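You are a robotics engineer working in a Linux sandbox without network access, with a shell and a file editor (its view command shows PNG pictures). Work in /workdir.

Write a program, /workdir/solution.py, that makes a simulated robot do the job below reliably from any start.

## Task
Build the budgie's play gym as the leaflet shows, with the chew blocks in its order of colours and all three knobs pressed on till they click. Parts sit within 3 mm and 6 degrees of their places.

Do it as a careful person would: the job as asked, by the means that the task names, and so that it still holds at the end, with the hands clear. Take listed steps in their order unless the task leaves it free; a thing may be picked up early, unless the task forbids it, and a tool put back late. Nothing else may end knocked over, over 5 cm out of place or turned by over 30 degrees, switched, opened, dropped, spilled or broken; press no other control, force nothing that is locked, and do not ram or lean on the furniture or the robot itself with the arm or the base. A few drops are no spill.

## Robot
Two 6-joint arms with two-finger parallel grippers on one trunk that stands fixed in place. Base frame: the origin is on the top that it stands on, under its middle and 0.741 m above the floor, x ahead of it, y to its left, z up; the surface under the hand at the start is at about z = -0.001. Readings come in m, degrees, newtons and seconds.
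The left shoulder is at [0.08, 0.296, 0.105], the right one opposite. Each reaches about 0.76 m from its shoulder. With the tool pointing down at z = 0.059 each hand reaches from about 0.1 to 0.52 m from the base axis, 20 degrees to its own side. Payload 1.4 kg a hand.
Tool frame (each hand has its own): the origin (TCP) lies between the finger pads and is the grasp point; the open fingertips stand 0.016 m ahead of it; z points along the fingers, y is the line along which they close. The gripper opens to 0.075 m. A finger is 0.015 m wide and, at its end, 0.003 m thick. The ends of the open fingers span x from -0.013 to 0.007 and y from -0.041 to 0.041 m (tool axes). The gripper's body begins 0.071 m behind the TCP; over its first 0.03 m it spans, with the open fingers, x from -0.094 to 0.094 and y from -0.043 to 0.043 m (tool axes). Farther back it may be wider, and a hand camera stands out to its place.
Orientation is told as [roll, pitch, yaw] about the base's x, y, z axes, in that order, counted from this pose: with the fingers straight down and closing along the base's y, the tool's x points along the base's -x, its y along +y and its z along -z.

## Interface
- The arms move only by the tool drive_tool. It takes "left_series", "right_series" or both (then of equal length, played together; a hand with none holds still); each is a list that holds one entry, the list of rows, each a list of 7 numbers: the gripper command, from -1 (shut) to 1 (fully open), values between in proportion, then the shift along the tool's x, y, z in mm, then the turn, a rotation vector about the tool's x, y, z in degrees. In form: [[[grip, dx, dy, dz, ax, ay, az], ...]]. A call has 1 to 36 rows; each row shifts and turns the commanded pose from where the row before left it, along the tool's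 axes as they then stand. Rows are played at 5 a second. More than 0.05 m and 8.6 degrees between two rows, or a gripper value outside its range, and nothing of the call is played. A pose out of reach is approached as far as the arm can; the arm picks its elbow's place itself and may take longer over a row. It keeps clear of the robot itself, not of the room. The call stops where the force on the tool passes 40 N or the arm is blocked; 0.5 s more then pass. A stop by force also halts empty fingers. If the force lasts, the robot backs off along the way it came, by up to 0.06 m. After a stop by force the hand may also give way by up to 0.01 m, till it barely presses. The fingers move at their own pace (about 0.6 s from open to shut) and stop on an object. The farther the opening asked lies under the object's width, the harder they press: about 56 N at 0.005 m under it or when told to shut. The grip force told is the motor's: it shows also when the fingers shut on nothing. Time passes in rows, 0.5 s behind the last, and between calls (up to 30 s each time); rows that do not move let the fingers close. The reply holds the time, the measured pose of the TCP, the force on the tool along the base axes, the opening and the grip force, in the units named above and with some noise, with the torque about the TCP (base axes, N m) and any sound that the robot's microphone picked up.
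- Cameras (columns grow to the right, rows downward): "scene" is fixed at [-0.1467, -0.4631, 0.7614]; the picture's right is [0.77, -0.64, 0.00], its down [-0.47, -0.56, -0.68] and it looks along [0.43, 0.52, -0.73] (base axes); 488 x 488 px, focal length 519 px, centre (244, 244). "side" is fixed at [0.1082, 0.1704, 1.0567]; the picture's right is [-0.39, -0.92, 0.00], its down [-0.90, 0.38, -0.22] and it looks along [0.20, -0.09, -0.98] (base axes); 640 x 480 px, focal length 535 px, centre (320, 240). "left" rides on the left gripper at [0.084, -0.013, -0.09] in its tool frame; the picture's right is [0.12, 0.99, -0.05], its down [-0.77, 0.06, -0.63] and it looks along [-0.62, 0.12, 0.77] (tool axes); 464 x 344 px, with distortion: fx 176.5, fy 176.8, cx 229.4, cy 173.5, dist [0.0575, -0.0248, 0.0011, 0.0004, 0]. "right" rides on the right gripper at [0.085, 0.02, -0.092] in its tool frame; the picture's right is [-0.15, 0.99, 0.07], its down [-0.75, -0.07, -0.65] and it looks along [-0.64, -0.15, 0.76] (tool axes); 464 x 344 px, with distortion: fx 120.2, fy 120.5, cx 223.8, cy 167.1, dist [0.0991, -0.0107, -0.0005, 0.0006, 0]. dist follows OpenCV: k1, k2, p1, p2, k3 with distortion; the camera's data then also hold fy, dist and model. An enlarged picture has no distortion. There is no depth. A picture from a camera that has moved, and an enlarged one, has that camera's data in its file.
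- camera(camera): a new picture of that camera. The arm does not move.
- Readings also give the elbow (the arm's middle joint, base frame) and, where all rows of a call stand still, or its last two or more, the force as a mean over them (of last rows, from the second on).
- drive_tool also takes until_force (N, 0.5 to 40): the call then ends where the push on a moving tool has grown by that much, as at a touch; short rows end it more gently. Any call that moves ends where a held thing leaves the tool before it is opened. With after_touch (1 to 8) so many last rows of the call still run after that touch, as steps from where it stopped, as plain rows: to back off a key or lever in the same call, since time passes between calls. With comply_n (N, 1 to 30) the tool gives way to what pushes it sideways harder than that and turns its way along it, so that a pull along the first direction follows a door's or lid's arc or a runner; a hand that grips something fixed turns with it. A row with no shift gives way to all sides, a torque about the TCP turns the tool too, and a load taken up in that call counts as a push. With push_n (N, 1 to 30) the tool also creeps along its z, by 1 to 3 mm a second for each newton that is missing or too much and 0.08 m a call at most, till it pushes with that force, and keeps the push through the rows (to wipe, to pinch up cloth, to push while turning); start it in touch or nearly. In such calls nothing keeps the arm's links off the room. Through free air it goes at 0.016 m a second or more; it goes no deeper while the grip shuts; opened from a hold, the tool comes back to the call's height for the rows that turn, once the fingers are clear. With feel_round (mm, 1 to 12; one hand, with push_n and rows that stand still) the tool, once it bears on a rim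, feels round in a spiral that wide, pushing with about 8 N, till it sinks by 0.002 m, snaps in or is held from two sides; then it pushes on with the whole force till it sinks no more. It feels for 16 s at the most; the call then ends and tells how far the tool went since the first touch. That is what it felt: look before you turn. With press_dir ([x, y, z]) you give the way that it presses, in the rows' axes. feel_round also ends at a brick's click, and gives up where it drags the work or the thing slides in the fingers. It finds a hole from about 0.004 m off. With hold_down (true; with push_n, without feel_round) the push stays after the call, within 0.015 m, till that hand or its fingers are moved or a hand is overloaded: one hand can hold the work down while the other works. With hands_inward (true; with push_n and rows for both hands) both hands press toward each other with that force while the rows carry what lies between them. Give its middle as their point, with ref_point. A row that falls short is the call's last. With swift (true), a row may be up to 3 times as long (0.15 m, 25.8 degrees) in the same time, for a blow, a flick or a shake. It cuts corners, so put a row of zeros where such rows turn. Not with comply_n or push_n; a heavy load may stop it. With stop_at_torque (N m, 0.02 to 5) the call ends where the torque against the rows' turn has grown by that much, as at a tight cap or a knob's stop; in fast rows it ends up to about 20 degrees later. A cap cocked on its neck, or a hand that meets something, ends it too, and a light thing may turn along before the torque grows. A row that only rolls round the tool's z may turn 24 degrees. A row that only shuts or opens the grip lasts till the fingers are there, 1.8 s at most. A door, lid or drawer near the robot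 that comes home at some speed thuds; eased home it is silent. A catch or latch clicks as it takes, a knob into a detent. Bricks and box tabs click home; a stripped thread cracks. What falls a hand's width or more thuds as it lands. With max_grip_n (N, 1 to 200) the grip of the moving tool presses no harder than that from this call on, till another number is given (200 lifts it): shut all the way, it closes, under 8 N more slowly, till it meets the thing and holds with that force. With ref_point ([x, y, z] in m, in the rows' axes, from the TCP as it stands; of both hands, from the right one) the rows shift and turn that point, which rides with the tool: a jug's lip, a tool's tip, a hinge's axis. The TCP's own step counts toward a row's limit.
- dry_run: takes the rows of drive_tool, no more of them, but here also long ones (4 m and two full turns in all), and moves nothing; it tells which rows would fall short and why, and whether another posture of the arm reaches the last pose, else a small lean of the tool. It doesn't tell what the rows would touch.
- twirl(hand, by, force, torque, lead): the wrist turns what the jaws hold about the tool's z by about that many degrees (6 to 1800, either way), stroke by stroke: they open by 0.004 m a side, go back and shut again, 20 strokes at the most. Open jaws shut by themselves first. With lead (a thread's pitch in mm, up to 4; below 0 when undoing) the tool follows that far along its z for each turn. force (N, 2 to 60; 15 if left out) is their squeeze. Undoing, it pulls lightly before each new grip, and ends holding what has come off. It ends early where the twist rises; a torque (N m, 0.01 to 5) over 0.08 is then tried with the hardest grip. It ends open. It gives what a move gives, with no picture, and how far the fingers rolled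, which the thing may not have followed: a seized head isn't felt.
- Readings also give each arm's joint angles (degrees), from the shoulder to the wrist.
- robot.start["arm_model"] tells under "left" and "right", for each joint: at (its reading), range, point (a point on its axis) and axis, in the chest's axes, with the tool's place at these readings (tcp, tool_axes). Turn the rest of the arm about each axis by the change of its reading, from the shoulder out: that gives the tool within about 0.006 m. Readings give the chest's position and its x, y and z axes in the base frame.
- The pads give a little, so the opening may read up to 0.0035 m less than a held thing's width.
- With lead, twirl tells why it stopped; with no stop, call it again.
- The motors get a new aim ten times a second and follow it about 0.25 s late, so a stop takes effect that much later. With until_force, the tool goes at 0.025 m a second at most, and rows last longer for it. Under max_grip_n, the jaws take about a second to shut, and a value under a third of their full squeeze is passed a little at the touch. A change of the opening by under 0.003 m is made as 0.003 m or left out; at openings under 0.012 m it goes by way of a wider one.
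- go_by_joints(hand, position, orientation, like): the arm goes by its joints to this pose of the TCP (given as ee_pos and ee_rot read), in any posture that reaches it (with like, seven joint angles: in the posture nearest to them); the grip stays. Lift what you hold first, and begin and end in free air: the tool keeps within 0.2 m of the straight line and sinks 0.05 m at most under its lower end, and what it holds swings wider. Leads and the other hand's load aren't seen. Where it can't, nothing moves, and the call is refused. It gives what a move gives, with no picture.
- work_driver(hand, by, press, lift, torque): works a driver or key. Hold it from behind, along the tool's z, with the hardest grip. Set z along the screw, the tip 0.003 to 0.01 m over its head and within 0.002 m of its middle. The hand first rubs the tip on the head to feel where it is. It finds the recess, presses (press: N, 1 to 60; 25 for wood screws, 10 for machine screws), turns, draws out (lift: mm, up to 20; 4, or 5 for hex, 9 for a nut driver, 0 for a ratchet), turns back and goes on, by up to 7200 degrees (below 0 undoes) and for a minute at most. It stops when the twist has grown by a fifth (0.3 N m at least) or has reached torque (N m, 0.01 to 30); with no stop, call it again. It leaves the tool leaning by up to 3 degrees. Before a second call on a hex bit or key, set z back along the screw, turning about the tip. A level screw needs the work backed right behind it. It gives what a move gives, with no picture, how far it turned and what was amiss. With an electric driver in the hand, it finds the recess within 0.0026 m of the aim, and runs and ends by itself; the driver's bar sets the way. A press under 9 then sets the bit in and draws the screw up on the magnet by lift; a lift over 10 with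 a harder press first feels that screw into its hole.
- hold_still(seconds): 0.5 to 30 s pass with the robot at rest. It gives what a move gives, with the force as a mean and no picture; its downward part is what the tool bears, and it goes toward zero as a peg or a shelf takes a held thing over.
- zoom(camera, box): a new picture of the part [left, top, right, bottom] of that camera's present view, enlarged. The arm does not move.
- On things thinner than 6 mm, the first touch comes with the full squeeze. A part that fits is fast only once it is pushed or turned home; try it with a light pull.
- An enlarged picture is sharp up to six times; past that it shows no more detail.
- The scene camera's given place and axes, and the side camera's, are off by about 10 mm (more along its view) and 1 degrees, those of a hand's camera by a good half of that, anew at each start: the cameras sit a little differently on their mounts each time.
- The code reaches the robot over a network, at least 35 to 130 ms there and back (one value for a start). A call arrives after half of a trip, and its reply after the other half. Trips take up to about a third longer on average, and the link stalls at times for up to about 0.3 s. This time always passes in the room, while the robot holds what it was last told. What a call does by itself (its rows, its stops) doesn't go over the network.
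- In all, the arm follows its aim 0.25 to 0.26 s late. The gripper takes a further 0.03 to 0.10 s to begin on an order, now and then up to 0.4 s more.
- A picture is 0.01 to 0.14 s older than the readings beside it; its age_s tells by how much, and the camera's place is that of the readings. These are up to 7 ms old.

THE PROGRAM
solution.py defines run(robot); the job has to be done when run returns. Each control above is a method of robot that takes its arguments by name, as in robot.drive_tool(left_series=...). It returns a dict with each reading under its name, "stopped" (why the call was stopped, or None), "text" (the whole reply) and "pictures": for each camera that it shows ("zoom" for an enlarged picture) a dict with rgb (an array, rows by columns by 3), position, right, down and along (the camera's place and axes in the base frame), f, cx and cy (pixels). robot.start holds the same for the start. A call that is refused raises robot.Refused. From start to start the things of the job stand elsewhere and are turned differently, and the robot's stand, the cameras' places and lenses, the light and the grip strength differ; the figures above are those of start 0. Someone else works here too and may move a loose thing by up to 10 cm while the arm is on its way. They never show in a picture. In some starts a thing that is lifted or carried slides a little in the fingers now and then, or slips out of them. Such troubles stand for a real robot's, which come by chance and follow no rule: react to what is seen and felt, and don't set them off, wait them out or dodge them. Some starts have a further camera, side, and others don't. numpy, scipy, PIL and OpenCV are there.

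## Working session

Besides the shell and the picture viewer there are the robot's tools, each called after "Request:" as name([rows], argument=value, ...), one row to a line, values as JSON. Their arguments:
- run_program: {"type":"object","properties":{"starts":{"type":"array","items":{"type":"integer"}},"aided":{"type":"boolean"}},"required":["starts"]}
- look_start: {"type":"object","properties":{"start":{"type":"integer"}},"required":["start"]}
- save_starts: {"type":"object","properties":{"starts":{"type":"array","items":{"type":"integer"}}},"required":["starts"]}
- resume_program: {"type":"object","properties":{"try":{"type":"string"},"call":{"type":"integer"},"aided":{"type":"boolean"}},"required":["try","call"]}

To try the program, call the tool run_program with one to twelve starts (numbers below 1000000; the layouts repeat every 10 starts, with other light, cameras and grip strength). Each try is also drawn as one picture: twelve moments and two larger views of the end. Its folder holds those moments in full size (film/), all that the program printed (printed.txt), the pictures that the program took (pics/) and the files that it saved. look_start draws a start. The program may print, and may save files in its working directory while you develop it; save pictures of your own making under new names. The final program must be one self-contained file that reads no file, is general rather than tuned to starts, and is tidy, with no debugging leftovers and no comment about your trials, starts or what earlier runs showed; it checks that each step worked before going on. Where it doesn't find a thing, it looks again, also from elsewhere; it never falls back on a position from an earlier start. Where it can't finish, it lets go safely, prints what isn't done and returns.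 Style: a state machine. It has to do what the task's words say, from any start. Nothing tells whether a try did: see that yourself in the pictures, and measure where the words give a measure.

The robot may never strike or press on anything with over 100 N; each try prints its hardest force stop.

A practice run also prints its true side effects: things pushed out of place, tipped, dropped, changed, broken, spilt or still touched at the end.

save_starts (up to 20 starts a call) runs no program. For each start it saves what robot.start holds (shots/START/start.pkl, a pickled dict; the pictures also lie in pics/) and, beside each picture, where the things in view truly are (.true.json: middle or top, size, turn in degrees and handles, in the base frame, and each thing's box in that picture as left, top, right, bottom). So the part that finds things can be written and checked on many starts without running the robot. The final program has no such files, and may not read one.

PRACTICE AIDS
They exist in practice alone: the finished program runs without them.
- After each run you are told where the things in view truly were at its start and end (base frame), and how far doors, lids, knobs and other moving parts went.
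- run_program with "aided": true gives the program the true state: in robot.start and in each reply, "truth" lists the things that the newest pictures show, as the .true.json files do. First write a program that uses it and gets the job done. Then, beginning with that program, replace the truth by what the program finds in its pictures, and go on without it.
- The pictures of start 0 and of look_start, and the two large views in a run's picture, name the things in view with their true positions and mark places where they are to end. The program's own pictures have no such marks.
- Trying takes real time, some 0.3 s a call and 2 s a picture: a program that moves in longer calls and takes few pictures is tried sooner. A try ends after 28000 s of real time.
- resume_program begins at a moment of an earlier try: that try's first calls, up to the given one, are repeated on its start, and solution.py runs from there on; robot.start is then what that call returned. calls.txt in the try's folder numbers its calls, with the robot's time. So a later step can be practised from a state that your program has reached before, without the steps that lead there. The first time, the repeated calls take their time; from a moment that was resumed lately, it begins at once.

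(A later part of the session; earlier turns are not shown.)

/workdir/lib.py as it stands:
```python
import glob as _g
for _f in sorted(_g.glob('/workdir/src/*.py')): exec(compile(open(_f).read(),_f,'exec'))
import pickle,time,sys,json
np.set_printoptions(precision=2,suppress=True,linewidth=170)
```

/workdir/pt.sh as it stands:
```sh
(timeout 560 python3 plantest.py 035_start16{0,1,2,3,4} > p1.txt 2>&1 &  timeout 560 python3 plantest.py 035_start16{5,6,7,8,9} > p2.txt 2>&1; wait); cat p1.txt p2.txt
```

```bash
cd /workdir && cat src/i_plan.py; grep -n "HOOKED\|AT_TIPS\|UNHOOKED\|PASSING" src/*.py | head -30; cat stub.sh; nproc
```

```text
# ---------------------------------------------------------------- the leaflet's steps

KNOB_PUSH = 28
HOOKED, AT_TIPS, UNHOOKED, PASSING = 3, 4, 5, 7  # stations on the swing's way, counted from its place outward


@dataclass
class Berth:
    """Where a part is taken from or put. Each way lists the part's poses from there out into free air,
    the hand may stray from it by about `stray`, and its camera should see some of the `landmark`."""
    ways: np.ndarray
    costs: np.ndarray = 0.0
    push: float = 0.0
    stray: float = 3 * MM
    landmark: Thing = None


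def lifts(poses, *rises):
    return np.stack([shifted(poses, rise * Z) for rise in rises], 1)


@dataclass(eq=False)
class Place:
    """A place in the finished gym, in nominal millimetres on the board. A part first meets its hosts when it is
    `depth` over it; each host comes with the point on it that the place lies over."""
    name: str
    at: tuple
    depth: float
    hosts: list = field(default_factory=list)
    colour: str = None
    under: object = None
    part: Thing = None

    @property
    def supports(self):
        return [host for host, _ in self.hosts] + [self.under] * bool(self.under)

    def takes(self, part):
        return part.name == self.name and self.colour in (None, part.colour)


def leaflet_places(colours):
    """All places, in the order of the leaflet's steps."""
    sides = [Place("ladder side", (*slot, 18), 12) for slot in SLOTS]
    rungs = [Place("rung", (SLOTS[0][0] + x, np.mean(SLOTS, 0)[1], 11.5 + top), 11, [(side, (x, 0, top)) for side in sides]) for x, top in NOTCHES]
    chew_post, cup = Place("chew post", (*CHEW_HOLE, POST_FOOT), BOARD_TOP - POST_FOOT), Place("cup", (*CUP_HOLE, 18), 12)
    blocks = [Place("block", (*CHEW_HOLE, 53 + 18 * i), 82.5 - 18 * i, [(chew_post, (0, 0, 116))], colour) for i, colour in enumerate(colours)]
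    purple_knob = Place("purple knob", (*CHEW_HOLE, 116), 10.5, blocks[0].hosts)
    for under, place in zip(blocks, [*blocks[1:], purple_knob]):
        place.under = under
    posts = [Place("swing post", (*hole, POST_FOOT), BOARD_TOP - POST_FOOT) for hole in POST_HOLES]
    beam = Place("beam", (*np.mean(POST_HOLES, 0), 186), 22, [(post, (0, 0, 190)) for post in posts])
    red_knobs = [Place("red knob", (*post.at[:2], 192), 10, [(post, (0, 0, 190))], under=beam) for post in posts]
    swing = Place("swing", (*beam.at[:2], 186 - HOOK_SEAT), 0, under=beam)
    return [*sides, *rungs, chew_post, cup, *blocks, purple_knob, *posts, beam, *red_knobs, swing]


def goal_of(world, place):
    """The pose that a part has in its place, following the hosts as they stand."""
    T = world.on(world.board, *place.at) @ (spin(X, np.pi / 2) if place.name == "rung" else UPRIGHT)
    if place.hosts:
        points = np.array([world.on(host.part, *point)[:3, 3] for host, point in place.hosts])
        feet = np.array([world.on(world.board, *host.at)[:3, 3] for host, _ in place.hosts])
        T[:3, :3] = spin(Z, np.cross(unit(feet[-1] - feet[0]), unit(points[-1] - points[0]))[2])[:3, :3] @ T[:3, :3]
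        T[:2, 3] = points[:, :2].mean(0)
    return T


def tightness(gaps, stray):
    """What it costs to pass things so closely."""
    return 2 * stray / MM * np.exp(-np.maximum(gaps, -2 * MM) / stray)


def hooking_berth(goal, scale, swing, obstacles):
    """The ways to hang the swing: held out to one side, its hooks go round the beam, then it is let down.
    From the ladder's side they first pass under the beam."""
    to_hooks, stray = pose(HOOK_SEAT * scale * MM * Z), 6 * MM
    over_the_beam, onward = ((-0.3, 2), (-0.5, 13), (5, 21), (15, 23)), {1: ((24, 15), (24, -4), (13, -24)), -1: ((23, 22), (29, 20), (35, 18))}
    angles = [(side, first, last) for side in onward for first in (30, 40, 50, 58, 66, 76) for last in (10, 20, 30, 40, 50) if last <= first]
    ways = np.array([[goal @ to_hooks @ spin(X, -side * angle * DEG) @ pose(np.r_[0, shift] * scale * MM) @ inverse(to_hooks) for angle, shift in (
        *((last + (first - last) * step / HOOKED, (0, step / 1.5)) for step in range(HOOKED)),
        *((first, shift) for shift in over_the_beam + onward[side]))] for side, first, last in angles])
    gaps = clearance(apply(ways, swing.shape.skin), obstacles).min((1, 2))
    return Berth(ways, np.where(gaps > stray, (np.array(angles)[:, 2] / 18) ** 2 + tightness(gaps, stray), np.inf), stray=stray)


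# ---------------------------------------------------------------- planning grips

STANDOFF = 0.03
PICK_SLACK, RELEASE_SLACK = 0.014, 0.008
STROKE, SHOVING_WIDTH = 0.05, 0.008


@dataclass
class Plan:
    cost: float
    arm: Arm = None
    part: Thing = None
    grip: Grip = None
    hold: np.ndarray = None
    stopover: np.ndarray = None


class Planner:
    def __init__(self, world):
        self.world = world

    def rise(self, part, T):
        """How far a part must be lifted from a pose to come free of what it stands in or is threaded on."""
        rises = np.arange(0.03, 0.12, 0.01)
        points = apply(T, part.shape.skin) + (rises[:, None, None] - 0.008) * Z
        return rises[np.argmax(clearance(points, self.world.obstacles([part])).min(1) > 2 * MM)]

    def berth_at(self, part, T):
        return Berth(lifts(T @ part.kind.symmetries, 0, self.rise(part, T)))

    def berth_in(self, place, part):
        goal, depth = goal_of(self.world, place), place.depth * self.world.scale * MM
        if place.name == "swing":
            sway = (goal_of(self.world, place.under) - self.world.on(self.world.board, *place.under.at))[:3, 3]
            return hooking_berth(shifted(goal, sway), self.world.scale, part, self.world.obstacles([part, place.under.part]))
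        rolls = np.array([0, 6, -6] if place.name == "beam" else [0])
        ways = lifts(goal @ products(nudges(np.outer(rolls * DEG, np.r_[0, 0, 0, X])), part.kind.symmetries), 0, depth, depth + 0.02)
        return Berth(ways, np.repeat(np.abs(rolls) / 3, len(part.kind.symmetries)), KNOB_PUSH * ("knob" in place.name),
                     landmark=None if place.hosts else self.world.board)

    def rate(self, arm, part, berth, holds, widths, slack):
        """What it costs to move the part along each of the berth's ways (columns) with each hold (rows)."""
        tools = (berth.ways.swapaxes(0, 1)[:, :, None] @ inverse(holds)).reshape(berth.ways.shape[1], -1, 4, 4)
        placed, widths = np.repeat(berth.ways[:, 0], len(holds), 0), np.tile(widths, len(berth.ways))
        q = joints_for(arm.hand, np.array([tools[0] @ pose(-STANDOFF * Z), *tools]))
        costs, live = np.full(len(widths), np.inf), np.flatnonzero((joint_room(q).min(0) > -3 * DEG) & (tools[0, :, 2, 2] < 0.1))
        if len(live):
            q, widths, obstacles = q[:, live], widths[live], self.world.surroundings(arm, [part])
            pressing = q[1] + leaning_on(arm.hand, q[1], tools[0, live, :3, 3], -berth.push * Z)
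            room = arm.room(np.array([*q, pressing])).min(0) / DEG
            openings = widths + slack * (np.arange(len(q)) < 2)[:, None]
            gaps, heights = self.world.gaps(arm, q.reshape(-1, 6), openings.ravel(), obstacles)
            centres, radii, _ = arm.balls(q[1], widths + 2 * PICK_SLACK)
            gap = np.min([*gaps.reshape(len(q), -1), *heights.reshape(len(q), -1) + 5 * MM,
                          (part.shape.distance(apply(inverse(placed[live]), centres)) - radii).min(1)], 0)
            sight = apply(tools[0, live], np.outer(np.linspace(0.25, 0.85, 5), arm.mount[:3, 3]))
            blind = np.interp(clearance(sight, obstacles).min(1), (0, 10 * MM), (4, 0))
            if berth.landmark:
                seen = apply(inverse(tools[-1, live] @ arm.mount) @ berth.landmark.T, berth.landmark.shape.skin[::7])
                blind += np.interp((np.abs(seen[..., :2]) < seen[..., 2:] * arm.field_of_view).all(2).mean(1), (0, 0.14), (9, 0))
            strain = 0.8 * q[1, :, 4] ** 2 + 0.15 * q[1, :, 5] ** 2 + np.exp((30 - q[1, :, 2] / DEG) / 20)
            cramp = np.interp(room, (0, 2, 4, 8, 20), (12, 5, 2.2, 0.8, 0))
            possible = (room > -0.5) & (gap > -MM) if part is arm.held else (room > 1) & (gap > 0.5 * MM)
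            costs[live] = np.where(possible, blind + strain + cramp + tightness(gap, berth.stray), np.inf)
        return costs.reshape(len(berth.ways), -1).T + berth.costs

    def table(self, part, berth, slack, grips=None):
        """For each arm, the cost of each grip on each of the berth's ways."""
        grips = grips or part.kind.grips
        holds, widths = inverse(np.array([grip.T for grip in grips])), np.array([grip.width for grip in grips])
        return np.array([self.rate(arm, part, berth, holds, widths, slack) for arm in self.world.arms.values()])

    def plan(self, part, berth, shun):
        """The cheapest way to get a part to its berth: at once, or by way of a free place on the table.
        Chance adds up to `shun` to each grip's cost, so that a grip that failed isn't tried over and over."""
        start = self.berth_at(part, part.T)
        own = np.array([grip.cost for grip in part.kind.grips])
        picks = self.table(part, start, PICK_SLACK) + own[:, None]
        picks += CHANCE.uniform(0, shun, picks.shape[:2])[..., None] + CHANCE.uniform(0, shun, picks.shape)
        puts = self.table(part, berth, RELEASE_SLACK).min(2)

        def best(onward, stopover=None):
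            total = picks + onward[..., None]
            a, g, k = np.unravel_index(total.argmin(), total.shape)
            grip = part.kind.grips[g]
            return Plan(total[a, g, k], self.world.arms[HANDS[a]], part, grip, inverse(start.ways[k, 0] @ grip.T) @ part.T, stopover)

        plans = [best(puts)]
        if plans[0].cost > 6 + (puts + own).min() and np.isfinite(picks).any():
            for T in self.free_places(part):
                there = self.table(part, self.berth_at(part, T), PICK_SLACK).min(2)
                plans.append(best(there + 3 + min((there + own + puts).min(), 40 - 10 * T[2, :3] @ berth.ways[0, 0, 2, :3]), T))
                if len(plans) > 12 and min(plan.cost for plan in plans) < 6 + len(plans) / 3:
                    break
        return min(plans, key=lambda plan: plan.cost)

    def touch(self, part, T):
        """The easiest way to get the fingers round a fitted part, were it at the pose T."""
        costs = self.table(part, Berth(lifts(T @ part.kind.symmetries, 0), stray=5 * MM), PICK_SLACK, part.kind.touches)
        costs += np.array([[grip.cost] for grip in part.kind.touches])
        a, g, k = np.unravel_index(costs.argmin(), costs.shape)
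        grip = part.kind.touches[g]
        return Plan(costs[a, g, k], self.world.arms[HANDS[a]], part, grip, inverse(part.kind.symmetries[k] @ grip.T))

    def shove(self, part):
        """An arm and four poses of its tool, from free air to the stroke's end, that push a part to where it is easier to grip."""
        skin, obstacles, offers = apply(part.T, part.shape.skin), self.world.obstacles([part]), []
        tilts = nudges(np.pad(corners((-35, -15, 0, 15, 35), (-43, -30, -15, 0, 15, 30, 43), [0]) * DEG, ((0, 0), (3, 0))))
        tools = products(turns(Z, 12) @ spin(Y, np.pi), tilts) @ pose(-0.016 * Z)
        for way in turns(Z, 16)[:, :3, 0]:
            room = clearance(skin + np.linspace(0, STROKE, 6)[:, None, None] * way, obstacles).min(1)
            if room.min() < min(room[0], 6 * MM) - MM:
                continue
            gripping = self.table(part, self.berth_at(part, shifted(part.T, 0.8 * STROKE * way)), PICK_SLACK).min()
            outcome = min(gripping, 15) - 30 * room[-1] - 2 * way @ unit(0.3 * X - part.middle)
            behind = np.r_[part.middle[:2], skin[:, 2].min() + 8 * MM] + (((skin - part.middle) @ way).min() - 0.008) * way
            poses = np.array([shifted(tools, behind + step * way + up * Z) for step, up in ((-0.014, 0.03), (-0.014, 0), (STROKE / 2, 0), (STROKE, 0))])
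            for arm in self.world.arms.values():
                q = joints_for(arm.hand, poses)
                live = np.flatnonzero(arm.room(q).min(0) > 3 * DEG)
                if len(live):
                    gaps, heights = np.min([self.world.gaps(arm, q[k, live], SHOVING_WIDTH, self.world.surroundings(arm, [part] * (k > 1)))
                                            for k in range(4)], 0)
                    costs = np.where(np.minimum(gaps, heights + 2 * MM) > MM, tightness(gaps, 6 * MM) + tools[live, 2, 2], np.inf)
                    if np.isfinite(costs).any():
                        offers.append((costs.min() + outcome, arm, poses[:, live[costs.argmin()]]))
        if not offers:
            raise Lost(part)
        return min(offers, key=lambda offer: offer[0])[1:]

    def free_places(self, part, count=60):
        """Poses in which the part could lie on the table, well clear of everything."""
        spots = np.c_[CHANCE.uniform(0.12, 0.52, 3000), CHANCE.normal(0, 0.16, 3000), np.full(3000, self.world.rig.table)]
        poses = nudges(np.c_[spots, np.outer(CHANCE.uniform(-np.pi, np.pi, 3000), Z)])
        rests = [T for T in part.kind.rests if T[2, 2] > -0.5]
        poses = poses @ np.array(rests)[np.maximum(CHANCE.integers(-1, len(rests), 3000), 0)]
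        points = apply(poses, part.shape.skin[::1 + len(part.shape.skin) // 30])
        return poses[clearance(points, self.world.obstacles([part])).min(1) > 0.025][:count]
src/i_plan.py:6:HOOKED, AT_TIPS, UNHOOKED, PASSING = 3, 4, 5, 7  # stations on the swing's way, counted from its place outward
src/i_plan.py:83:        *((last + (first - last) * step / HOOKED, (0, step / 1.5)) for step in range(HOOKED)),
src/k_fitter.py:243:        self.steer(arm, place, way[PASSING:-1][::-1])
src/k_fitter.py:244:        self.steer(arm, place, way[UNHOOKED:PASSING][::-1], 2 * MM)
src/k_fitter.py:246:            way, station = inverse(self.world.board.T) @ self.planner.berth_in(place, swing).ways[number], HOOKED
src/k_fitter.py:247:            self.steer(arm, place, way[[AT_TIPS]] @ pose(-bias * Y), 1.5 * MM)
src/k_fitter.py:248:            self.steer(arm, place, way[[HOOKED]] @ pose(-bias * Y))
src/k_fitter.py:254:            self.steer(arm, place, way[station:UNHOOKED + 1])
#!/bin/bash
# stub.sh 'args of dev'
cat > /workdir/solution.py <<EOT
exec(open('/workdir/lib.py').read());exec(open('/workdir/hooks.py').read())
def run(robot): dev(robot,$1)
EOT
2
```

```bash
cd /workdir && ./pt.sh 2>&1 | tail -40
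```

```text
== 035_start160 [48, 0, 0] [0.2 1.1] [2.2 1.7] block: r 9.4 t12>0.4 t11 VIA l 2.2 t30>1.8 t30 (1s) | beam: l 9.3 t11>1.3 t11 VIA l 3.2 t38>1.4 t38 (1s) | swing: r 15.5 t4>1.1 t4 VIA l 10.6 t30>9.3 t56 ang-66,-40 gap14 (5s)
== 035_start161 [34, 2, 0] [0.3 1.1] [2.5 1.4] swing: r 12.0 t15>10.1 t42 ang-66,-50 gap14 (4s)
== 035_start162 [41, 0, 0] [0.1 1.1] [0.5 1.4] swing: r 12.1 t30>10.3 t48 ang-66,-50 gap14 (2s)
== 035_start163 [41, 0, 0] [0.1 1.1] [1.  1.5] swing: r 10.8 t30>9.2 t56 ang-66,-40 gap16 (3s)
== 035_start164 [45, 0, 0] [0.2 1.1] [1.2 1.4] beam: l 7.4 t9>4.4 t15 (0s) | rknob: r 6.7 t45>3.8 t45 (0s) | swing: l 15.7 t30>0.8 t30 VIA l 10.8 t4>9.5 t50 ang-76,-40 gap11 (4s)
== 035_start165 [43, 1, 0] [0.2 1.1] [2.7 1.4] side: l 7.5 t11>2.0 t11 (0s) | block: r 6.2 t45>3.6 t45 (1s) | swing: r 16.3 t15>1.1 t15 VIA l 11.0 t30>10.0 t48 ang-66,-50 gap14 (7s)
== 035_start166 [38, 2, 0] [0.3 1.1] [3.4 1.5] side: r 5.0 t20>0.6 t20 VIA l 1.1 t38>0.5 t38 (2s) | side: r 6.4 t30>1.0 t30 VIA r 0.6 t10>0.2 t10 (1s) | block: l inf t33 (0s) | block: r 6.6 t10>2.0 t10 (1s) | swing: r 11.3 t30>9.0 t56 ang-66,-40 gap15 (5s)
== 035_start167 [43, 1, 0] [0.2 1.1] [2.  1.3] block: l inf t33 (0s) | swing: r 18.2 t16>1.1 t15 VIA l 10.7 t15>9.3 t52 ang-66,-40 gap14 (6s)
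== 035_start168 [39, 0, 0] [0.1 1.1] [0.6 1.5] beam: l 6.1 t18>2.9 t24 (0s) | swing: r 13.3 t30>11.9 t48 ang-66,-50 gap14 (2s)
== 035_start169 [39, 1, 0] [0.2 1.1] [2.  1.4] block: r 6.6 t20>0.5 t20 VIA l 2.8 t38>0.6 t38 (1s) | swing: r 16.2 t4>1.7 t4 VIA l 10.5 t30>9.2 t56 ang-66,-40 gap14 (7s)
```

```bash
cd /workdir && cat hooks.py | head -80; cp solution.py old/solution_040.py; ./stub.sh ""; cat solution.py
```

```text
import os
T0=time.time();LOG=[];NF=[0]
os.makedirs('fits',exist_ok=True)
def overlay(view,bodies,others=(),fit=None):
    im=view.rgb[:,:,::-1].copy()
    for b in bodies:
        if b.T is None: continue
        l=outline(view,b,others,count=160)
        for p in l.pixels: cv2.circle(im,tuple(np.rint(p*8).astype(int)),6,(255,255,0),-1,cv2.LINE_AA,3)
    return im
_fit=Fit.__init__
def fit_init(self,pairs,links,others=(),*a,**k):
    _fit(self,pairs,links,others,*a,**k)
    who=sys._getframe(1).f_code.co_name
    if who in('take_in_rack','take_in_leaflet','trace_swing'): return
    NF[0]+=1
    views=list(dict.fromkeys(v for v,b in pairs));bodies=list(dict.fromkeys(b for v,b in pairs))
    txt=' '.join('%s%.0f'%(b.name.split()[-1][:2],100*self.share(b)) for b in bodies)
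    if who=='identify' and self.share(bodies[0])<0.45: return
    log('  fit',NF[0],who,txt)
    for i,v in enumerate(views):
        im=overlay(v,[b for vv,b in pairs if vv is v],others)
        cv2.putText(im,'%d %s'%(NF[0],txt),(3,14),0,.45,(0,255,255),1)
        cv2.imwrite('fits/%04d_%d.jpg'%(NF[0],i),im,[cv2.IMWRITE_JPEG_QUALITY,88])
Fit.__init__=fit_init
LF=open('log.txt','w');CLK=[0,0]
FF=open('follow.txt','w')
def log(*a):
    if a[0] is None: return print(a[1],*['%.3f'%x for x in a[2:]],file=FF,flush=True)
    print('%4d %6.1f'%(CLK[1],CLK[0]),*a,file=LF,flush=True)
class Spy:
    def __init__(s,robot,side=True):
        s._r=robot;s.start=dict(robot.start);s.Refused=robot.Refused
        if not side: s.start['pictures']={k:v for k,v in s.start['pictures'].items() if k!='side'}
        s.truth=robot.start.get('truth')
    def __getattr__(s,n):
        def f(**k):
            r=getattr(s._r,n)(**k);CLK[1]+=1;CLK[0]=r.get('clock',CLK[0])
            if r.get('truth'): DEV['truth']=r['truth'];jumps(r['truth'])
            if 'heard' in r['text']: log('SOUND',r.get('heard'))
            if r.get('stopped'): log('STOPPED',r['stopped'])
            return r
        return f
exec(open('/workdir/ckpt.py').read())
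def CHECKPOINT(job,st):
    if st is State.CHOOSE:
        pickle.dump((state(job),DEV.get('truth'),CLK),open('ck%d.pkl'%CLK[1],'wb'));return 'ck%d'%CLK[1]
    return ''
NM={'play gym board':'board','top beam':'beam','yellow swing':'swing','ladder rung':'rung','treat cup':'cup'}
DEV={}
def TRUE(part):
    tr=DEV.get('truth');w=DEV['job'].world
    if not tr: return ''
    tb=[t for t in tr if t['name']=='play gym board']
    if not tb: return ''
    B=pose(tb[0]['centre'],Z*tb[0]['yaw']*DEG)@pose(-15*w.scale*MM*Z)
    mine=apply(inverse(w.board.T),part.middle)
    c=[(apply(inverse(B),t['centre'])-mine,t['tilt']) for t in tr if NM.get(t['name'],t['name'])==part.name or t['name']=='%s chew %s'%(part.colour,part.name)]
    if not c: return ''
    e,tilt=min(c,key=lambda e:norm(e[0]))
    return 'T%s %s'%((w.board.T[:3,:3]@e*1e3).round(0),tilt)

def dev(robot,src=None,side=None):
    n=int(os.getcwd().split('start')[-1])
    if src:
        st,_,clk=pickle.load(open('/workdir/runs/%s_start%d/%s.pkl'%(src[0],n,src[1] if isinstance(src[1],str) else 'ck%d'%src[1][n]),'rb'))
        CLK[1]=clk[1]
        spy=Spy(robot);spy.start['pictures']=st['lenses']
        DEV['job']=job=restore(Job(spy),st);job.run(State.CHOOSE)
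    else:
        DEV['job']=job=Job(Spy(robot,side=n%3==0 if side is None else side));job.run()

KN={}
def jumps(tr):
    job=DEV.get('job')
    if not job or not job.plan: return
    for t in tr:
        c=np.array(t['centre'])
        same=[p for p in job.world.things if NM.get(t['name'],t['name'])==p.name or t['name']=='%s chew %s'%(p.colour,p.name)]
        if not same or any(a.held in same for a in job.arms.values()): continue
exec(open('/workdir/lib.py').read());exec(open('/workdir/hooks.py').read())
def run(robot): dev(robot,)
```

Request:
run_program(starts=[188,189,190,191,192,193,194,195,196,197,198,199], aided=true)

```text
start 188: the program ran to its end; ended at 1264 s after 1126 calls; force stops 3, the hardest at 42 N; side effects: none; picture: runs/042_start188/film.png
truly, at the start (base frame, m): play gym board middle [0.376, 0.131, 0.014], turned -109.0 degrees; swing post middle [0.477, 0.358, 0.098], turned -45.0 degrees; swing post middle [0.453, 0.305, 0.098], turned 82.0 degrees; top beam middle [0.202, 0.283, 0.005], turned -129.0 degrees; yellow swing middle [0.43, -0.293, 0.009], turned -119.0 degrees; ladder side middle [0.429, 0.38, 0.052], turned 65.0 degrees; ladder side middle [0.385, 0.4, 0.052], turned 65.0 degrees; ladder rung middle [0.21, -0.039, 0.006], turned -87.0 degrees; ladder rung middle [0.302, -0.099, 0.006], turned -99.0 degrees; ladder rung middle [0.201, -0.177, 0.006], turned -124.0 degrees; chew post middle [0.502, 0.411, 0.062], turned -128.0 degrees; orange chew block middle [0.544, -0.131, 0.008], turned 16.0 degrees; blue chew block middle [0.189, 0.178, 0.008], turned 110.0 degrees; green chew block middle [0.295, -0.202, 0.008], turned -179.0 degrees; pink chew block middle [0.303, -0.3, 0.008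], turned -96.0 degrees; treat cup middle [0.091, 0.045, 0.016], turned 130.0 degrees
truly, at the end (base frame, m): play gym board middle [0.376, 0.131, 0.014], turned -109.0 degrees; swing post middle [0.421, 0.089, 0.102], turned -84.0 degrees; swing post middle [0.466, 0.218, 0.102], turned 75.0 degrees; top beam middle [0.444, 0.153, 0.18], turned 71.0 degrees; yellow swing middle [0.443, 0.154, 0.14], turned -109.0 degrees; ladder side middle [0.334, 0.201, 0.058], turned -109.0 degrees; ladder side middle [0.389, 0.182, 0.058], turned -109.0 degrees; ladder rung middle [0.373, 0.225, 0.045], turned -109.0 degrees; ladder rung middle [0.349, 0.159, 0.092], turned -109.0 degrees; ladder rung middle [0.361, 0.192, 0.069], turned -109.0 degrees; chew post middle [0.385, 0.025, 0.065], turned -131.0 degrees; orange chew block middle [0.385, 0.024, 0.051], turned 70.0 degrees; blue chew block middle [0.385, 0.025, 0.068], turned 71.0 degrees; green chew block middle [0.385, 0.025, 0.086], turned -109.0 degrees; pink chew block middle [0.385, 0.025, 0.103], turned -108.0 degrees; treat cup middle [0.307, 0.06, 0.033], turned -125.0 degrees
The blocks go on in this order: orange, blue, green, pink
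FIT: stopped in row 4 (right hand): the force on the tool passed its limit at 40 N (the readings are from after the stop); the commanded pose is now the measured one
FIT: the swing sits badly in the fingers
The play gym is built.

start 189: the program ran to its end; ended at 986 s after 960 calls; force stops 0; side effects: none; picture: runs/042_start189/film.png
truly, at the start (base frame, m): play gym board middle [0.247, -0.117, 0.01], turned -173.0 degrees; swing post middle [0.432, 0.19, 0.098], turned -8.0 degrees; swing post middle [0.462, 0.071, 0.098], turned 52.0 degrees; top beam middle [0.129, 0.114, 0.0], turned 179.0 degrees; yellow swing middle [0.464, -0.497, 0.004], turned -130.0 degrees; ladder side middle [0.392, 0.117, 0.049], turned 104.0 degrees; ladder side middle [0.343, 0.104, 0.049], turned 104.0 degrees; ladder rung middle [0.289, -0.27, 0.001], turned -91.0 degrees; ladder rung middle [0.307, -0.375, 0.001], turned -106.0 degrees; ladder rung middle [0.371, -0.437, 0.001], turned -90.0 degrees; chew post middle [0.447, 0.13, 0.06], turned -175.0 degrees; blue chew block middle [0.262, -0.47, 0.004], turned 86.0 degrees; orange chew block middle [0.242, -0.388, 0.004], turned 135.0 degrees; green chew block middle [0.154, -0.582, 0.004], turned 88.0 degrees; pink chew block middle [0.394, -0.605, 0.004], turned -110.0 degrees; treat cup middle [0.139, -0.453, 0.012], turned -79.0 degrees
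truly, at the end (base frame, m): play gym board middle [0.247, -0.117, 0.01], turned -173.0 degrees; swing post middle [0.229, -0.179, 0.102], turned -61.0 degrees; swing post middle [0.371, -0.161, 0.102], turned 27.0 degrees; top beam middle [0.3, -0.17, 0.184], turned -173.0 degrees; yellow swing middle [0.299, -0.171, 0.142], turned -173.0 degrees; ladder side middle [0.295, -0.045, 0.056], turned -173.0 degrees; ladder side middle [0.302, -0.106, 0.056], turned -173.0 degrees; ladder rung middle [0.298, -0.076, 0.067], turned 7.0 degrees; ladder rung middle [0.262, -0.08, 0.092], turned 7.0 degrees; ladder rung middle [0.335, -0.072, 0.043], turned 7.0 degrees; chew post middle [0.152, -0.175, 0.064], turned 91.0 degrees; blue chew block middle [0.151, -0.175, 0.048], turned 97.0 degrees; orange chew block middle [0.152, -0.175, 0.067], turned -173.0 degrees; green chew block middle [0.152, -0.174, 0.085], turned -172.0 degrees; pink chew block middle [0.152, -0.175, 0.103], turned -83.0 degrees; treat cup middle [0.149, -0.085, 0.03], turned -5.0 degrees
The blocks go on in this order: blue, orange, green, pink
The play gym is built.

start 190: the program ran to its end; ended at 1159 s after 973 calls; force stops 0; side effects: none; picture: runs/042_start190/film.png
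truly, at the start (base frame, m): play gym board middle [0.304, 0.16, 0.015], turned -174.0 degrees; swing post middle [0.485, 0.461, 0.103], turned -79.0 degrees; swing post middle [0.47, 0.34, 0.103], turned 99.0 degrees; top beam middle [0.214, 0.35, 0.006], turned 170.0 degrees; yellow swing middle [0.394, -0.272, 0.009], turned -78.0 degrees; ladder side middle [0.422, 0.407, 0.054], turned 83.0 degrees; ladder side middle [0.371, 0.413, 0.054], turned 83.0 degrees; ladder rung middle [0.162, 0.004, 0.006], turned -96.0 degrees; ladder rung middle [0.256, -0.044, 0.006], turned -99.0 degrees; ladder rung middle [0.204, -0.138, 0.006], turned -90.0 degrees; chew post middle [0.477, 0.4, 0.065], turned -113.0 degrees; orange chew block middle [0.447, -0.07, 0.009], turned -83.0 degrees; blue chew block middle [0.345, -0.116, 0.009], turned -23.0 degrees; green chew block middle [0.183, -0.315, 0.009], turned 71.0 degrees; pink chew block middle [0.502, -0.142, 0.009], turned -118.0 degrees; treat cup middle [0.398, -0.167, 0.017], turned -155.0 degrees
truly, at the end (base frame, m): play gym board middle [0.304, 0.16, 0.015], turned -174.0 degrees; swing post middle [0.285, 0.098, 0.107], turned -140.0 degrees; swing post middle [0.427, 0.114, 0.107], turned 66.0 degrees; top beam middle [0.356, 0.107, 0.189], turned -174.0 degrees; yellow swing middle [0.356, 0.106, 0.147], turned -174.0 degrees; ladder side middle [0.352, 0.231, 0.061], turned -174.0 degrees; ladder side middle [0.359, 0.17, 0.061], turned -174.0 degrees; ladder rung middle [0.318, 0.197, 0.097], turned -174.0 degrees; ladder rung middle [0.392, 0.205, 0.048], turned -174.0 degrees; ladder rung middle [0.355, 0.2, 0.072], turned -174.0 degrees; chew post middle [0.208, 0.103, 0.069], turned -144.0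 degrees; orange chew block middle [0.208, 0.103, 0.053], turned 6.0 degrees; blue chew block middle [0.208, 0.104, 0.072], turned 7.0 degrees; green chew block middle [0.208, 0.103, 0.09], turned -173.0 degrees; pink chew block middle [0.208, 0.103, 0.109], turned -84.0 degrees; treat cup middle [0.206, 0.193, 0.035], turned -103.0 degrees
The blocks go on in this order: orange, blue, green, pink
PICK: the swing is not where it was
PICK: the swing is not where it was
The play gym is built.

start 191: the program ran to its end; ended at 985 s after 923 calls; force stops 0; side effects: none; picture: runs/042_start191/film.png
truly, at the start (base frame, m): play gym board middle [0.39, -0.235, 0.013], turned -69.0 degrees; swing post middle [0.438, 0.143, 0.095], turned 66.0 degrees; swing post middle [0.468, 0.034, 0.095], turned -122.0 degrees; top beam middle [0.144, -0.107, 0.004], turned -23.0 degrees; yellow swing middle [0.548, -0.481, 0.008], turned -52.0 degrees; ladder side middle [0.403, 0.075, 0.05], turned 105.0 degrees; ladder side middle [0.358, 0.062, 0.05], turned 105.0 degrees; ladder rung middle [0.252, -0.38, 0.005], turned -85.0 degrees; ladder rung middle [0.341, -0.453, 0.005], turned -58.0 degrees; ladder rung middle [0.414, -0.547, 0.005], turned -37.0 degrees; chew post middle [0.453, 0.088, 0.059], turned 86.0 degrees; orange chew block middle [0.546, -0.305, 0.007], turned -128.0 degrees; blue chew block middle [0.208, -0.582, 0.007], turned -78.0 degrees; green chew block middle [0.535, -0.372, 0.007], turned -72.0 degrees; pink chew block middle [0.189, -0.334, 0.007], turned 160.0 degrees; treat cup middle [0.406, -0.709, 0.015], turned -165.0 degrees
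truly, at the end (base frame, m): play gym board middle [0.39, -0.235, 0.013], turned -69.0 degrees; swing post middle [0.449, -0.237, 0.098], turned -4.0 degrees; swing post middle [0.401, -0.115, 0.098], turned -142.0 degrees; top beam middle [0.425, -0.177, 0.173], turned -69.0 degrees; yellow swing middle [0.425, -0.176, 0.135], turned -69.0 degrees; ladder side middle [0.315, -0.21, 0.055], turned -69.0 degrees; ladder side middle [0.368, -0.189, 0.055], turned -69.0 degrees; ladder rung middle [0.353, -0.231, 0.088], turned -69.0 degrees; ladder rung middle [0.329, -0.168, 0.043], turned -69.0 degrees; ladder rung middle [0.341, -0.2, 0.066], turned 111.0 degrees; chew post middle [0.463, -0.307, 0.063], turned 74.0 degrees; orange chew block middle [0.464, -0.307, 0.049], turned -158.0 degrees; blue chew block middle [0.463, -0.307, 0.065], turned 23.0 degrees; green chew block middle [0.463, -0.307, 0.082], turned -67.0 degrees; pink chew block middle [0.463, -0.307, 0.099], turned -158.0 degrees; treat cup middle [0.383, -0.331, 0.032], turned -128.0 degrees
The blocks go on in this order: orange, blue, green, pink
The play gym is built.

start 192: the program ran to its end; ended at 922 s after 879 calls; force stops 0; side effects: none; picture: runs/042_start192/film.png
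truly, at the start (base frame, m): play gym board middle [0.247, 0.053, 0.013], turned -121.0 degrees; swing post middle [0.487, 0.243, 0.096], turned 108.0 degrees; swing post middle [0.501, 0.298, 0.096], turned 71.0 degrees; top beam middle [0.236, 0.301, 0.005], turned 133.0 degrees; yellow swing middle [0.403, -0.354, 0.008], turned -99.0 degrees; ladder side middle [0.451, 0.311, 0.05], turned 76.0 degrees; ladder side middle [0.405, 0.323, 0.05], turned 76.0 degrees; ladder rung middle [0.188, -0.157, 0.006], turned -80.0 degrees; ladder rung middle [0.304, -0.188, 0.006], turned -97.0 degrees; ladder rung middle [0.251, -0.254, 0.006], turned -78.0 degrees; chew post middle [0.516, 0.353, 0.06], turned 151.0 degrees; blue chew block middle [0.447, -0.146, 0.008], turned -107.0 degrees; orange chew block middle [0.43, -0.061, 0.008], turned 71.0 degrees; green chew block middle [0.346, -0.106, 0.008], turned 110.0 degrees; pink chew block middle [0.05, -0.109, 0.008], turned -100.0 degrees; treat cup middle [0.318, -0.311, 0.015], turned -110.0 degrees
truly, at the end (base frame, m): play gym board middle [0.247, 0.053, 0.013], turned -121.0 degrees; swing post middle [0.351, 0.117, 0.099], turned 93.0 degrees; swing post middle [0.282, 0.004, 0.099], turned 25.0 degrees; top beam middle [0.316, 0.061, 0.175], turned -121.0 degrees; yellow swing middle [0.317, 0.06, 0.136], turned -121.0 degrees; ladder side middle [0.223, 0.129, 0.056], turned -121.0 degrees; ladder side middle [0.271, 0.099, 0.056], turned -122.0 degrees; ladder rung middle [0.264, 0.143, 0.044], turned -121.0 degrees; ladder rung middle [0.246, 0.114, 0.067], turned -121.0 degrees; ladder rung middle [0.229, 0.085, 0.089], turned 59.0 degrees; chew post middle [0.234, -0.05, 0.064], turned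 105.0 degrees; blue chew block middle [0.235, -0.049, 0.049], turned -32.0 degrees; orange chew block middle [0.234, -0.049, 0.066], turned 58.0 degrees; green chew block middle [0.234, -0.049, 0.083], turned 148.0 degrees; pink chew block middle [0.234, -0.05, 0.1], turned 148.0 degrees; treat cup middle [0.167, 0.0, 0.032], turned -37.0 degrees
The blocks go on in this order: blue, orange, green, pink
PICK: the block is not where it was
The play gym is built.

start 193: the program ran to its end; ended at 1139 s after 1027 calls; force stops 0; side effects: none; picture: runs/042_start193/film.png
truly, at the start (base frame, m): play gym board middle [0.349, 0.093, 0.007], turned -106.0 degrees; swing post middle [0.55, 0.273, 0.099], turned -58.0 degrees; swing post middle [0.567, 0.334, 0.099], turned 131.0 degrees; top beam middle [0.329, 0.441, -0.003], turned 154.0 degrees; yellow swing middle [0.379, -0.319, 0.001], turned -123.0 degrees; ladder side middle [0.511, 0.35, 0.048], turned 75.0 degrees; ladder side middle [0.46, 0.364, 0.048], turned 75.0 degrees; ladder rung middle [0.161, 0.037, -0.002], turned -90.0 degrees; ladder rung middle [0.293, -0.122, -0.002], turned -106.0 degrees; ladder rung middle [0.287, -0.186, -0.002], turned -93.0 degrees; chew post middle [0.584, 0.396, 0.059], turned 7.0 degrees; blue chew block middle [0.181, 0.112, 0.0], turned 104.0 degrees; orange chew block middle [0.24, -0.318, 0.0], turned 58.0 degrees; green chew block middle [0.299, -0.253, 0.0], turned -96.0 degrees; pink chew block middle [0.49, 0.062, 0.0], turned -105.0 degrees; treat cup middle [0.514, 0.152, 0.009], turned 24.0 degrees
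truly, at the end (base frame, m): play gym board middle [0.349, 0.093, 0.007], turned -106.0 degrees; swing post middle [0.442, 0.192, 0.103], turned -98.0 degrees; swing post middle [0.401, 0.05, 0.103], turned 109.0 degrees; top beam middle [0.422, 0.121, 0.188], turned 74.0 degrees; yellow swing middle [0.421, 0.123, 0.144], turned -106.0 degrees; ladder side middle [0.301, 0.168, 0.054], turned -107.0 degrees; ladder side middle [0.361, 0.15, 0.054], turned -106.0 degrees; ladder rung middle [0.32, 0.123, 0.092], turned -107.0 degrees; ladder rung middle [0.342, 0.195, 0.041], turned -107.0 degrees; ladder rung middle [0.33, 0.159, 0.067], turned -107.0 degrees; chew post middle [0.365, -0.022, 0.063], turned -25.0 degrees; blue chew block middle [0.365, -0.022, 0.047], turned 162.0 degrees; orange chew block middle [0.365, -0.022, 0.066], turned 74.0 degrees; green chew block middle [0.365, -0.022, 0.085], turned -17.0 degrees; pink chew block middle [0.365, -0.023, 0.104], turned -105.0 degrees; treat cup middle [0.278, 0.012, 0.028], turned 6.0 degrees
The blocks go on in this order: blue, orange, green, pink
The play gym is built.

start 194: the program ran to its end; ended at 1048 s after 1001 calls; force stops 0; side effects: none; picture: runs/042_start194/film.png
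truly, at the start (base frame, m): play gym board middle [0.36, 0.182, 0.009], turned -116.0 degrees; swing post middle [0.59, 0.502, 0.096], turned 13.0 degrees; swing post middle [0.564, 0.448, 0.096], turned 25.0 degrees; top beam middle [0.519, 0.202, 0.0], turned 85.0 degrees; yellow swing middle [0.359, -0.195, 0.003], turned -76.0 degrees; ladder side middle [0.514, 0.472, 0.048], turned 64.0 degrees; ladder side middle [0.469, 0.493, 0.048], turned 64.0 degrees; ladder rung middle [0.282, -0.005, 0.0], turned -97.0 degrees; ladder rung middle [0.256, -0.042, 0.0], turned -117.0 degrees; ladder rung middle [0.24, -0.089, 0.0], turned -95.0 degrees; chew post middle [0.538, 0.394, 0.058], turned 115.0 degrees; blue chew block middle [0.443, -0.081, 0.003], turned -137.0 degrees; orange chew block middle [0.345, -0.081, 0.003], turned 157.0 degrees; green chew block middle [0.464, 0.083, 0.003], turned 153.0 degrees; pink chew block middle [0.501, -0.151, 0.003], turned 70.0 degrees; treat cup middle [0.134, 0.158, 0.011], turned -12.0 degrees
truly, at the end (base frame, m): play gym board middle [0.36, 0.182, 0.009], turned -116.0 degrees; swing post middle [0.402, 0.134, 0.1], turned -17.0 degrees; swing post middle [0.463, 0.26, 0.1], turned -33.0 degrees; top beam middle [0.432, 0.197, 0.18], turned 64.0 degrees; yellow swing middle [0.432, 0.198, 0.138], turned -116.0 degrees; ladder side middle [0.326, 0.259, 0.054], turned -116.0 degrees; ladder side middle [0.381, 0.233, 0.054], turned -116.0 degrees; ladder rung middle [0.337, 0.214, 0.089], turned -116.0 degrees; ladder rung middle [0.368, 0.278, 0.041], turned -116.0 degrees; ladder rung middle [0.353, 0.246, 0.065], turned -116.0 degrees; chew post middle [0.357, 0.072, 0.062], turned 55.0 degrees;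 blue chew block middle [0.357, 0.072, 0.047], turned -117.0 degrees; orange chew block middle [0.357, 0.072, 0.065], turned 153.0 degrees; green chew block middle [0.357, 0.072, 0.083], turned 152.0 degrees; pink chew block middle [0.356, 0.071, 0.101], turned 153.0 degrees; treat cup middle [0.281, 0.117, 0.029], turned -28.0 degrees
The blocks go on in this order: blue, orange, green, pink
The play gym is built.

start 195: the program ran to its end; ended at 1183 s after 1072 calls; force stops 0; side effects: none; picture: runs/042_start195/film.png
truly, at the start (base frame, m): play gym board middle [0.224, 0.109, 0.004], turned 168.0 degrees; swing post middle [0.544, 0.472, 0.087], turned -89.0 degrees; swing post middle [0.531, 0.36, 0.087], turned -73.0 degrees; top beam middle [0.23, 0.423, -0.004], turned 159.0 degrees; yellow swing middle [0.441, -0.232, 0.0], turned -97.0 degrees; ladder side middle [0.486, 0.422, 0.041], turned 83.0 degrees; ladder side middle [0.439, 0.427, 0.041], turned 83.0 degrees; ladder rung middle [0.268, -0.032, -0.003], turned -110.0 degrees; ladder rung middle [0.216, -0.082, -0.003], turned -81.0 degrees; ladder rung middle [0.209, -0.188, -0.003], turned -124.0 degrees; chew post middle [0.538, 0.416, 0.051], turned -11.0 degrees; orange chew block middle [0.562, -0.127, -0.001], turned -85.0 degrees; blue chew block middle [0.309, -0.155, -0.001], turned -163.0 degrees; green chew block middle [0.384, -0.139, -0.001], turned 82.0 degrees; pink chew block middle [0.49, -0.114, -0.001], turned 156.0 degrees; treat cup middle [0.121, -0.044, 0.006], turned -56.0 degrees
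truly, at the end (base frame, m): play gym board middle [0.225, 0.109, 0.004], turned 168.0 degrees; swing post middle [0.19, 0.06, 0.091], turned -169.0 degrees; swing post middle [0.32, 0.033, 0.091], turned -124.0 degrees; top beam middle [0.255, 0.047, 0.166], turned 168.0 degrees; yellow swing middle [0.256, 0.046, 0.127], turned 168.0 degrees; ladder side middle [0.287, 0.158, 0.047], turned 168.0 degrees; ladder side middle [0.276, 0.102, 0.047], turned 168.0 degrees; ladder rung middle [0.315, 0.123, 0.035], turned 168.0 degrees; ladder rung middle [0.281, 0.13, 0.058], turned -12.0 degrees; ladder rung middle [0.249, 0.138, 0.081], turned -12.0 degrees; chew post middle [0.123, 0.085, 0.055], turned -43.0 degrees; orange chew block middle [0.124, 0.085, 0.04], turned -100.0 degrees; blue chew block middle [0.123, 0.086, 0.057], turned -100.0 degrees; green chew block middle [0.123, 0.086, 0.074], turned 170.0 degrees; pink chew block middle [0.123, 0.085, 0.091], turned 169.0 degrees; treat cup middle [0.147, 0.166, 0.023], turned 2.0 degrees
The blocks go on in this order: orange, blue, green, pink
The play gym is built.

start 196: the program ran to its end; ended at 1203 s after 1033 calls; force stops 0; side effects: none; picture: runs/042_start196/film.png
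truly, at the start (base frame, m): play gym board middle [0.334, -0.186, 0.009], turned -96.0 degrees; swing post middle [0.447, 0.118, 0.099], turned 134.0 degrees; swing post middle [0.435, -0.005, 0.099], turned -57.0 degrees; top beam middle [0.1, -0.066, 0.0], turned 111.0 degrees; yellow swing middle [0.462, -0.593, 0.004], turned -132.0 degrees; ladder side middle [0.385, 0.062, 0.049], turned 84.0 degrees; ladder side middle [0.334, 0.067, 0.049], turned 84.0 degrees; ladder rung middle [0.257, -0.405, 0.001], turned -88.0 degrees; ladder rung middle [0.34, -0.456, 0.001], turned -84.0 degrees; ladder rung middle [0.355, -0.489, 0.001], turned -77.0 degrees; chew post middle [0.441, 0.057, 0.06], turned 123.0 degrees; orange chew block middle [0.647, -0.497, 0.003], turned -158.0 degrees; blue chew block middle [0.463, -0.139, 0.003], turned 100.0 degrees; green chew block middle [0.182, -0.217, 0.003], turned 171.0 degrees; pink chew block middle [0.434, -0.428, 0.003], turned -130.0 degrees; treat cup middle [0.246, -0.522, 0.011], turned 18.0 degrees
truly, at the end (base frame, m): play gym board middle [0.334, -0.186, 0.009], turned -96.0 degrees; swing post middle [0.391, -0.217, 0.103], turned 102.0 degrees; swing post middle [0.406, -0.075, 0.103], turned -58.0 degrees; top beam middle [0.399, -0.146, 0.185], turned 84.0 degrees; yellow swing middle [0.398, -0.147, 0.143], turned -96.0 degrees; ladder side middle [0.336, -0.129, 0.056], turned -96.0 degrees; ladder side middle [0.275, -0.122, 0.056], turned -96.0 degrees; ladder rung middle [0.31, -0.09, 0.043], turned -96.0 degrees; ladder rung middle [0.301, -0.163, 0.092], turned -96.0 degrees; ladder rung middle [0.305, -0.126, 0.067], turned -96.0 degrees; chew post middle [0.369, -0.292, 0.064],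 turned 108.0 degrees; orange chew block middle [0.369, -0.292, 0.048], turned 174.0 degrees; blue chew block middle [0.369, -0.292, 0.067], turned -7.0 degrees; green chew block middle [0.369, -0.293, 0.085], turned 174.0 degrees; pink chew block middle [0.369, -0.293, 0.104], turned -96.0 degrees; treat cup middle [0.28, -0.275, 0.03], turned 47.0 degrees
The blocks go on in this order: orange, blue, green, pink
The play gym is built.

start 197: the program ran to its end; ended at 1123 s after 962 calls; force stops 0; side effects: none; picture: runs/042_start197/film.png
truly, at the start (base frame, m): play gym board middle [0.344, 0.089, 0.013], turned -103.0 degrees; swing post middle [0.519, 0.313, 0.099], turned -146.0 degrees; swing post middle [0.488, 0.262, 0.1], turned 129.0 degrees; top beam middle [0.203, 0.303, 0.004], turned -84.0 degrees; yellow swing middle [0.388, -0.318, 0.008], turned -64.0 degrees; ladder side middle [0.47, 0.337, 0.052], turned 64.0 degrees; ladder side middle [0.426, 0.359, 0.052], turned 64.0 degrees; ladder rung middle [0.309, -0.102, 0.005], turned -126.0 degrees; ladder rung middle [0.25, -0.14, 0.005], turned -92.0 degrees; ladder rung middle [0.264, -0.192, 0.005], turned -99.0 degrees; chew post middle [0.545, 0.367, 0.062], turned 59.0 degrees; orange chew block middle [0.395, -0.175, 0.007], turned -122.0 degrees; blue chew block middle [0.023, -0.086, 0.007], turned 116.0 degrees; green chew block middle [0.25, -0.244, 0.007], turned 44.0 degrees; pink chew block middle [0.166, 0.01, 0.007], turned 124.0 degrees; treat cup middle [0.146, -0.148, 0.015], turned 8.0 degrees
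truly, at the end (base frame, m): play gym board middle [0.344, 0.089, 0.013], turned -103.0 degrees; swing post middle [0.395, 0.053, 0.103], turned 167.0 degrees; swing post middle [0.425, 0.188, 0.103], turned 129.0 degrees; top beam middle [0.41, 0.12, 0.183], turned 77.0 degrees; yellow swing middle [0.41, 0.119, 0.142], turned -103.0 degrees; ladder side middle [0.294, 0.156, 0.058], turned -103.0 degrees; ladder side middle [0.352, 0.143, 0.058], turned -103.0 degrees; ladder rung middle [0.322, 0.149, 0.069], turned -103.0 degrees; ladder rung middle [0.33, 0.184, 0.045], turned -103.0 degrees; ladder rung middle [0.317, 0.115, 0.093], turned -103.0 degrees; orange chew block middle [0.366, -0.017, 0.051], turned -103.0 degrees; blue chew block middle [0.366, -0.017, 0.069], turned 76.0 degrees; green chew block middle [0.366, -0.017, 0.087], turned 76.0 degrees; pink chew block middle [0.366, -0.017, 0.104], turned 167.0 degrees; treat cup middle [0.283, 0.01, 0.033], turned 27.0 degrees; red post knob middle [0.425, 0.188, 0.201], turned 118.0 degrees
The blocks go on in this order: orange, blue, green, pink
The play gym is built.

start 198: the program ran to its end; ended at 1050 s after 1047 calls; force stops 0; side effects: none; picture: runs/042_start198/film.png
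truly, at the start (base frame, m): play gym board middle [0.376, 0.131, 0.014], turned -109.0 degrees; swing post middle [0.477, 0.358, 0.098], turned -45.0 degrees; swing post middle [0.453, 0.305, 0.098], turned 82.0 degrees; top beam middle [0.202, 0.283, 0.005], turned -129.0 degrees; yellow swing middle [0.43, -0.293, 0.009], turned -119.0 degrees; ladder side middle [0.429, 0.38, 0.052], turned 65.0 degrees; ladder side middle [0.385, 0.4, 0.052], turned 65.0 degrees; ladder rung middle [0.21, -0.039, 0.006], turned -87.0 degrees; ladder rung middle [0.302, -0.099, 0.006], turned -99.0 degrees; ladder rung middle [0.201, -0.177, 0.006], turned -124.0 degrees; chew post middle [0.502, 0.411, 0.062], turned -128.0 degrees; orange chew block middle [0.544, -0.131, 0.008], turned 16.0 degrees; blue chew block middle [0.189, 0.178, 0.008], turned 110.0 degrees; green chew block middle [0.295, -0.202, 0.008], turned -179.0 degrees; pink chew block middle [0.303, -0.3, 0.008], turned -96.0 degrees; treat cup middle [0.091, 0.045, 0.016], turned 130.0 degrees
truly, at the end (base frame, m): play gym board middle [0.376, 0.131, 0.014], turned -109.0 degrees; swing post middle [0.421, 0.089, 0.102], turned -83.0 degrees; swing post middle [0.466, 0.218, 0.102], turned 73.0 degrees; top beam middle [0.443, 0.154, 0.18], turned -109.0 degrees; yellow swing middle [0.444, 0.154, 0.14], turned -109.0 degrees; ladder side middle [0.335, 0.201, 0.058], turned -109.0 degrees; ladder side middle [0.389, 0.182, 0.058], turned -109.0 degrees; ladder rung middle [0.373, 0.225, 0.045], turned -109.0 degrees; ladder rung middle [0.351, 0.159, 0.092], turned -109.0 degrees; ladder rung middle [0.362, 0.191, 0.069], turned -109.0 degrees; chew post middle [0.385, 0.025, 0.065], turned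 -138.0 degrees; orange chew block middle [0.385, 0.025, 0.051], turned 73.0 degrees; blue chew block middle [0.386, 0.025, 0.068], turned 71.0 degrees; green chew block middle [0.385, 0.025, 0.086], turned -110.0 degrees; pink chew block middle [0.385, 0.025, 0.103], turned -21.0 degrees; treat cup middle [0.307, 0.06, 0.033], turned -167.0 degrees
The blocks go on in this order: orange, blue, green, pink
PICK: the cup is not where it was
The play gym is built.

start 199: the program ran to its end; ended at 1451 s after 1281 calls; force stops 0; side effects: none; picture: runs/042_start199/film.png
truly, at the start (base frame, m): play gym board middle [0.247, -0.117, 0.01], turned -173.0 degrees; swing post middle [0.432, 0.19, 0.098], turned -8.0 degrees; swing post middle [0.462, 0.071, 0.098], turned 52.0 degrees; top beam middle [0.129, 0.114, 0.0], turned 179.0 degrees; yellow swing middle [0.464, -0.497, 0.004], turned -130.0 degrees; ladder side middle [0.392, 0.117, 0.049], turned 104.0 degrees; ladder side middle [0.343, 0.104, 0.049], turned 104.0 degrees; ladder rung middle [0.289, -0.27, 0.001], turned -91.0 degrees; ladder rung middle [0.307, -0.375, 0.001], turned -106.0 degrees; ladder rung middle [0.371, -0.437, 0.001], turned -90.0 degrees; chew post middle [0.447, 0.13, 0.06], turned -175.0 degrees; blue chew block middle [0.262, -0.47, 0.004], turned 86.0 degrees; orange chew block middle [0.242, -0.388, 0.004], turned 135.0 degrees; green chew block middle [0.154, -0.582, 0.004], turned 88.0 degrees; pink chew block middle [0.394, -0.605, 0.004], turned -110.0 degrees; treat cup middle [0.139, -0.453, 0.012], turned -79.0 degrees
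truly, at the end (base frame, m): play gym board middle [0.247, -0.117, 0.01], turned -173.0 degrees; swing post middle [0.229, -0.178, 0.102], turned -28.0 degrees; swing post middle [0.371, -0.161, 0.102], turned 30.0 degrees; top beam middle [0.3, -0.169, 0.184], turned -173.0 degrees; yellow swing middle [0.301, -0.17, 0.142], turned -173.0 degrees; ladder side middle [0.295, -0.045, 0.056], turned -173.0 degrees; ladder side middle [0.302, -0.106, 0.056], turned -173.0 degrees; ladder rung middle [0.335, -0.071, 0.043], turned 7.0 degrees; ladder rung middle [0.262, -0.079, 0.092], turned 7.0 degrees; ladder rung middle [0.299, -0.075, 0.067], turned 7.0 degrees; chew post middle [0.152, -0.175, 0.064], turned 90.0 degrees; blue chew block middle [0.152, -0.175, 0.048], turned -172.0 degrees; orange chew block middle [0.152, -0.175, 0.067], turned -172.0 degrees; green chew block middle [0.152, -0.175, 0.085], turned -172.0 degrees; pink chew block middle [0.152, -0.175, 0.103], turned -82.0 degrees; treat cup middle [0.149, -0.085, 0.03], turned 77.0 degrees
The blocks go on in this order: blue, orange, green, pink
FIT: the red knob would not go in
FIT: the red knob would not go in
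The play gym is built.
```

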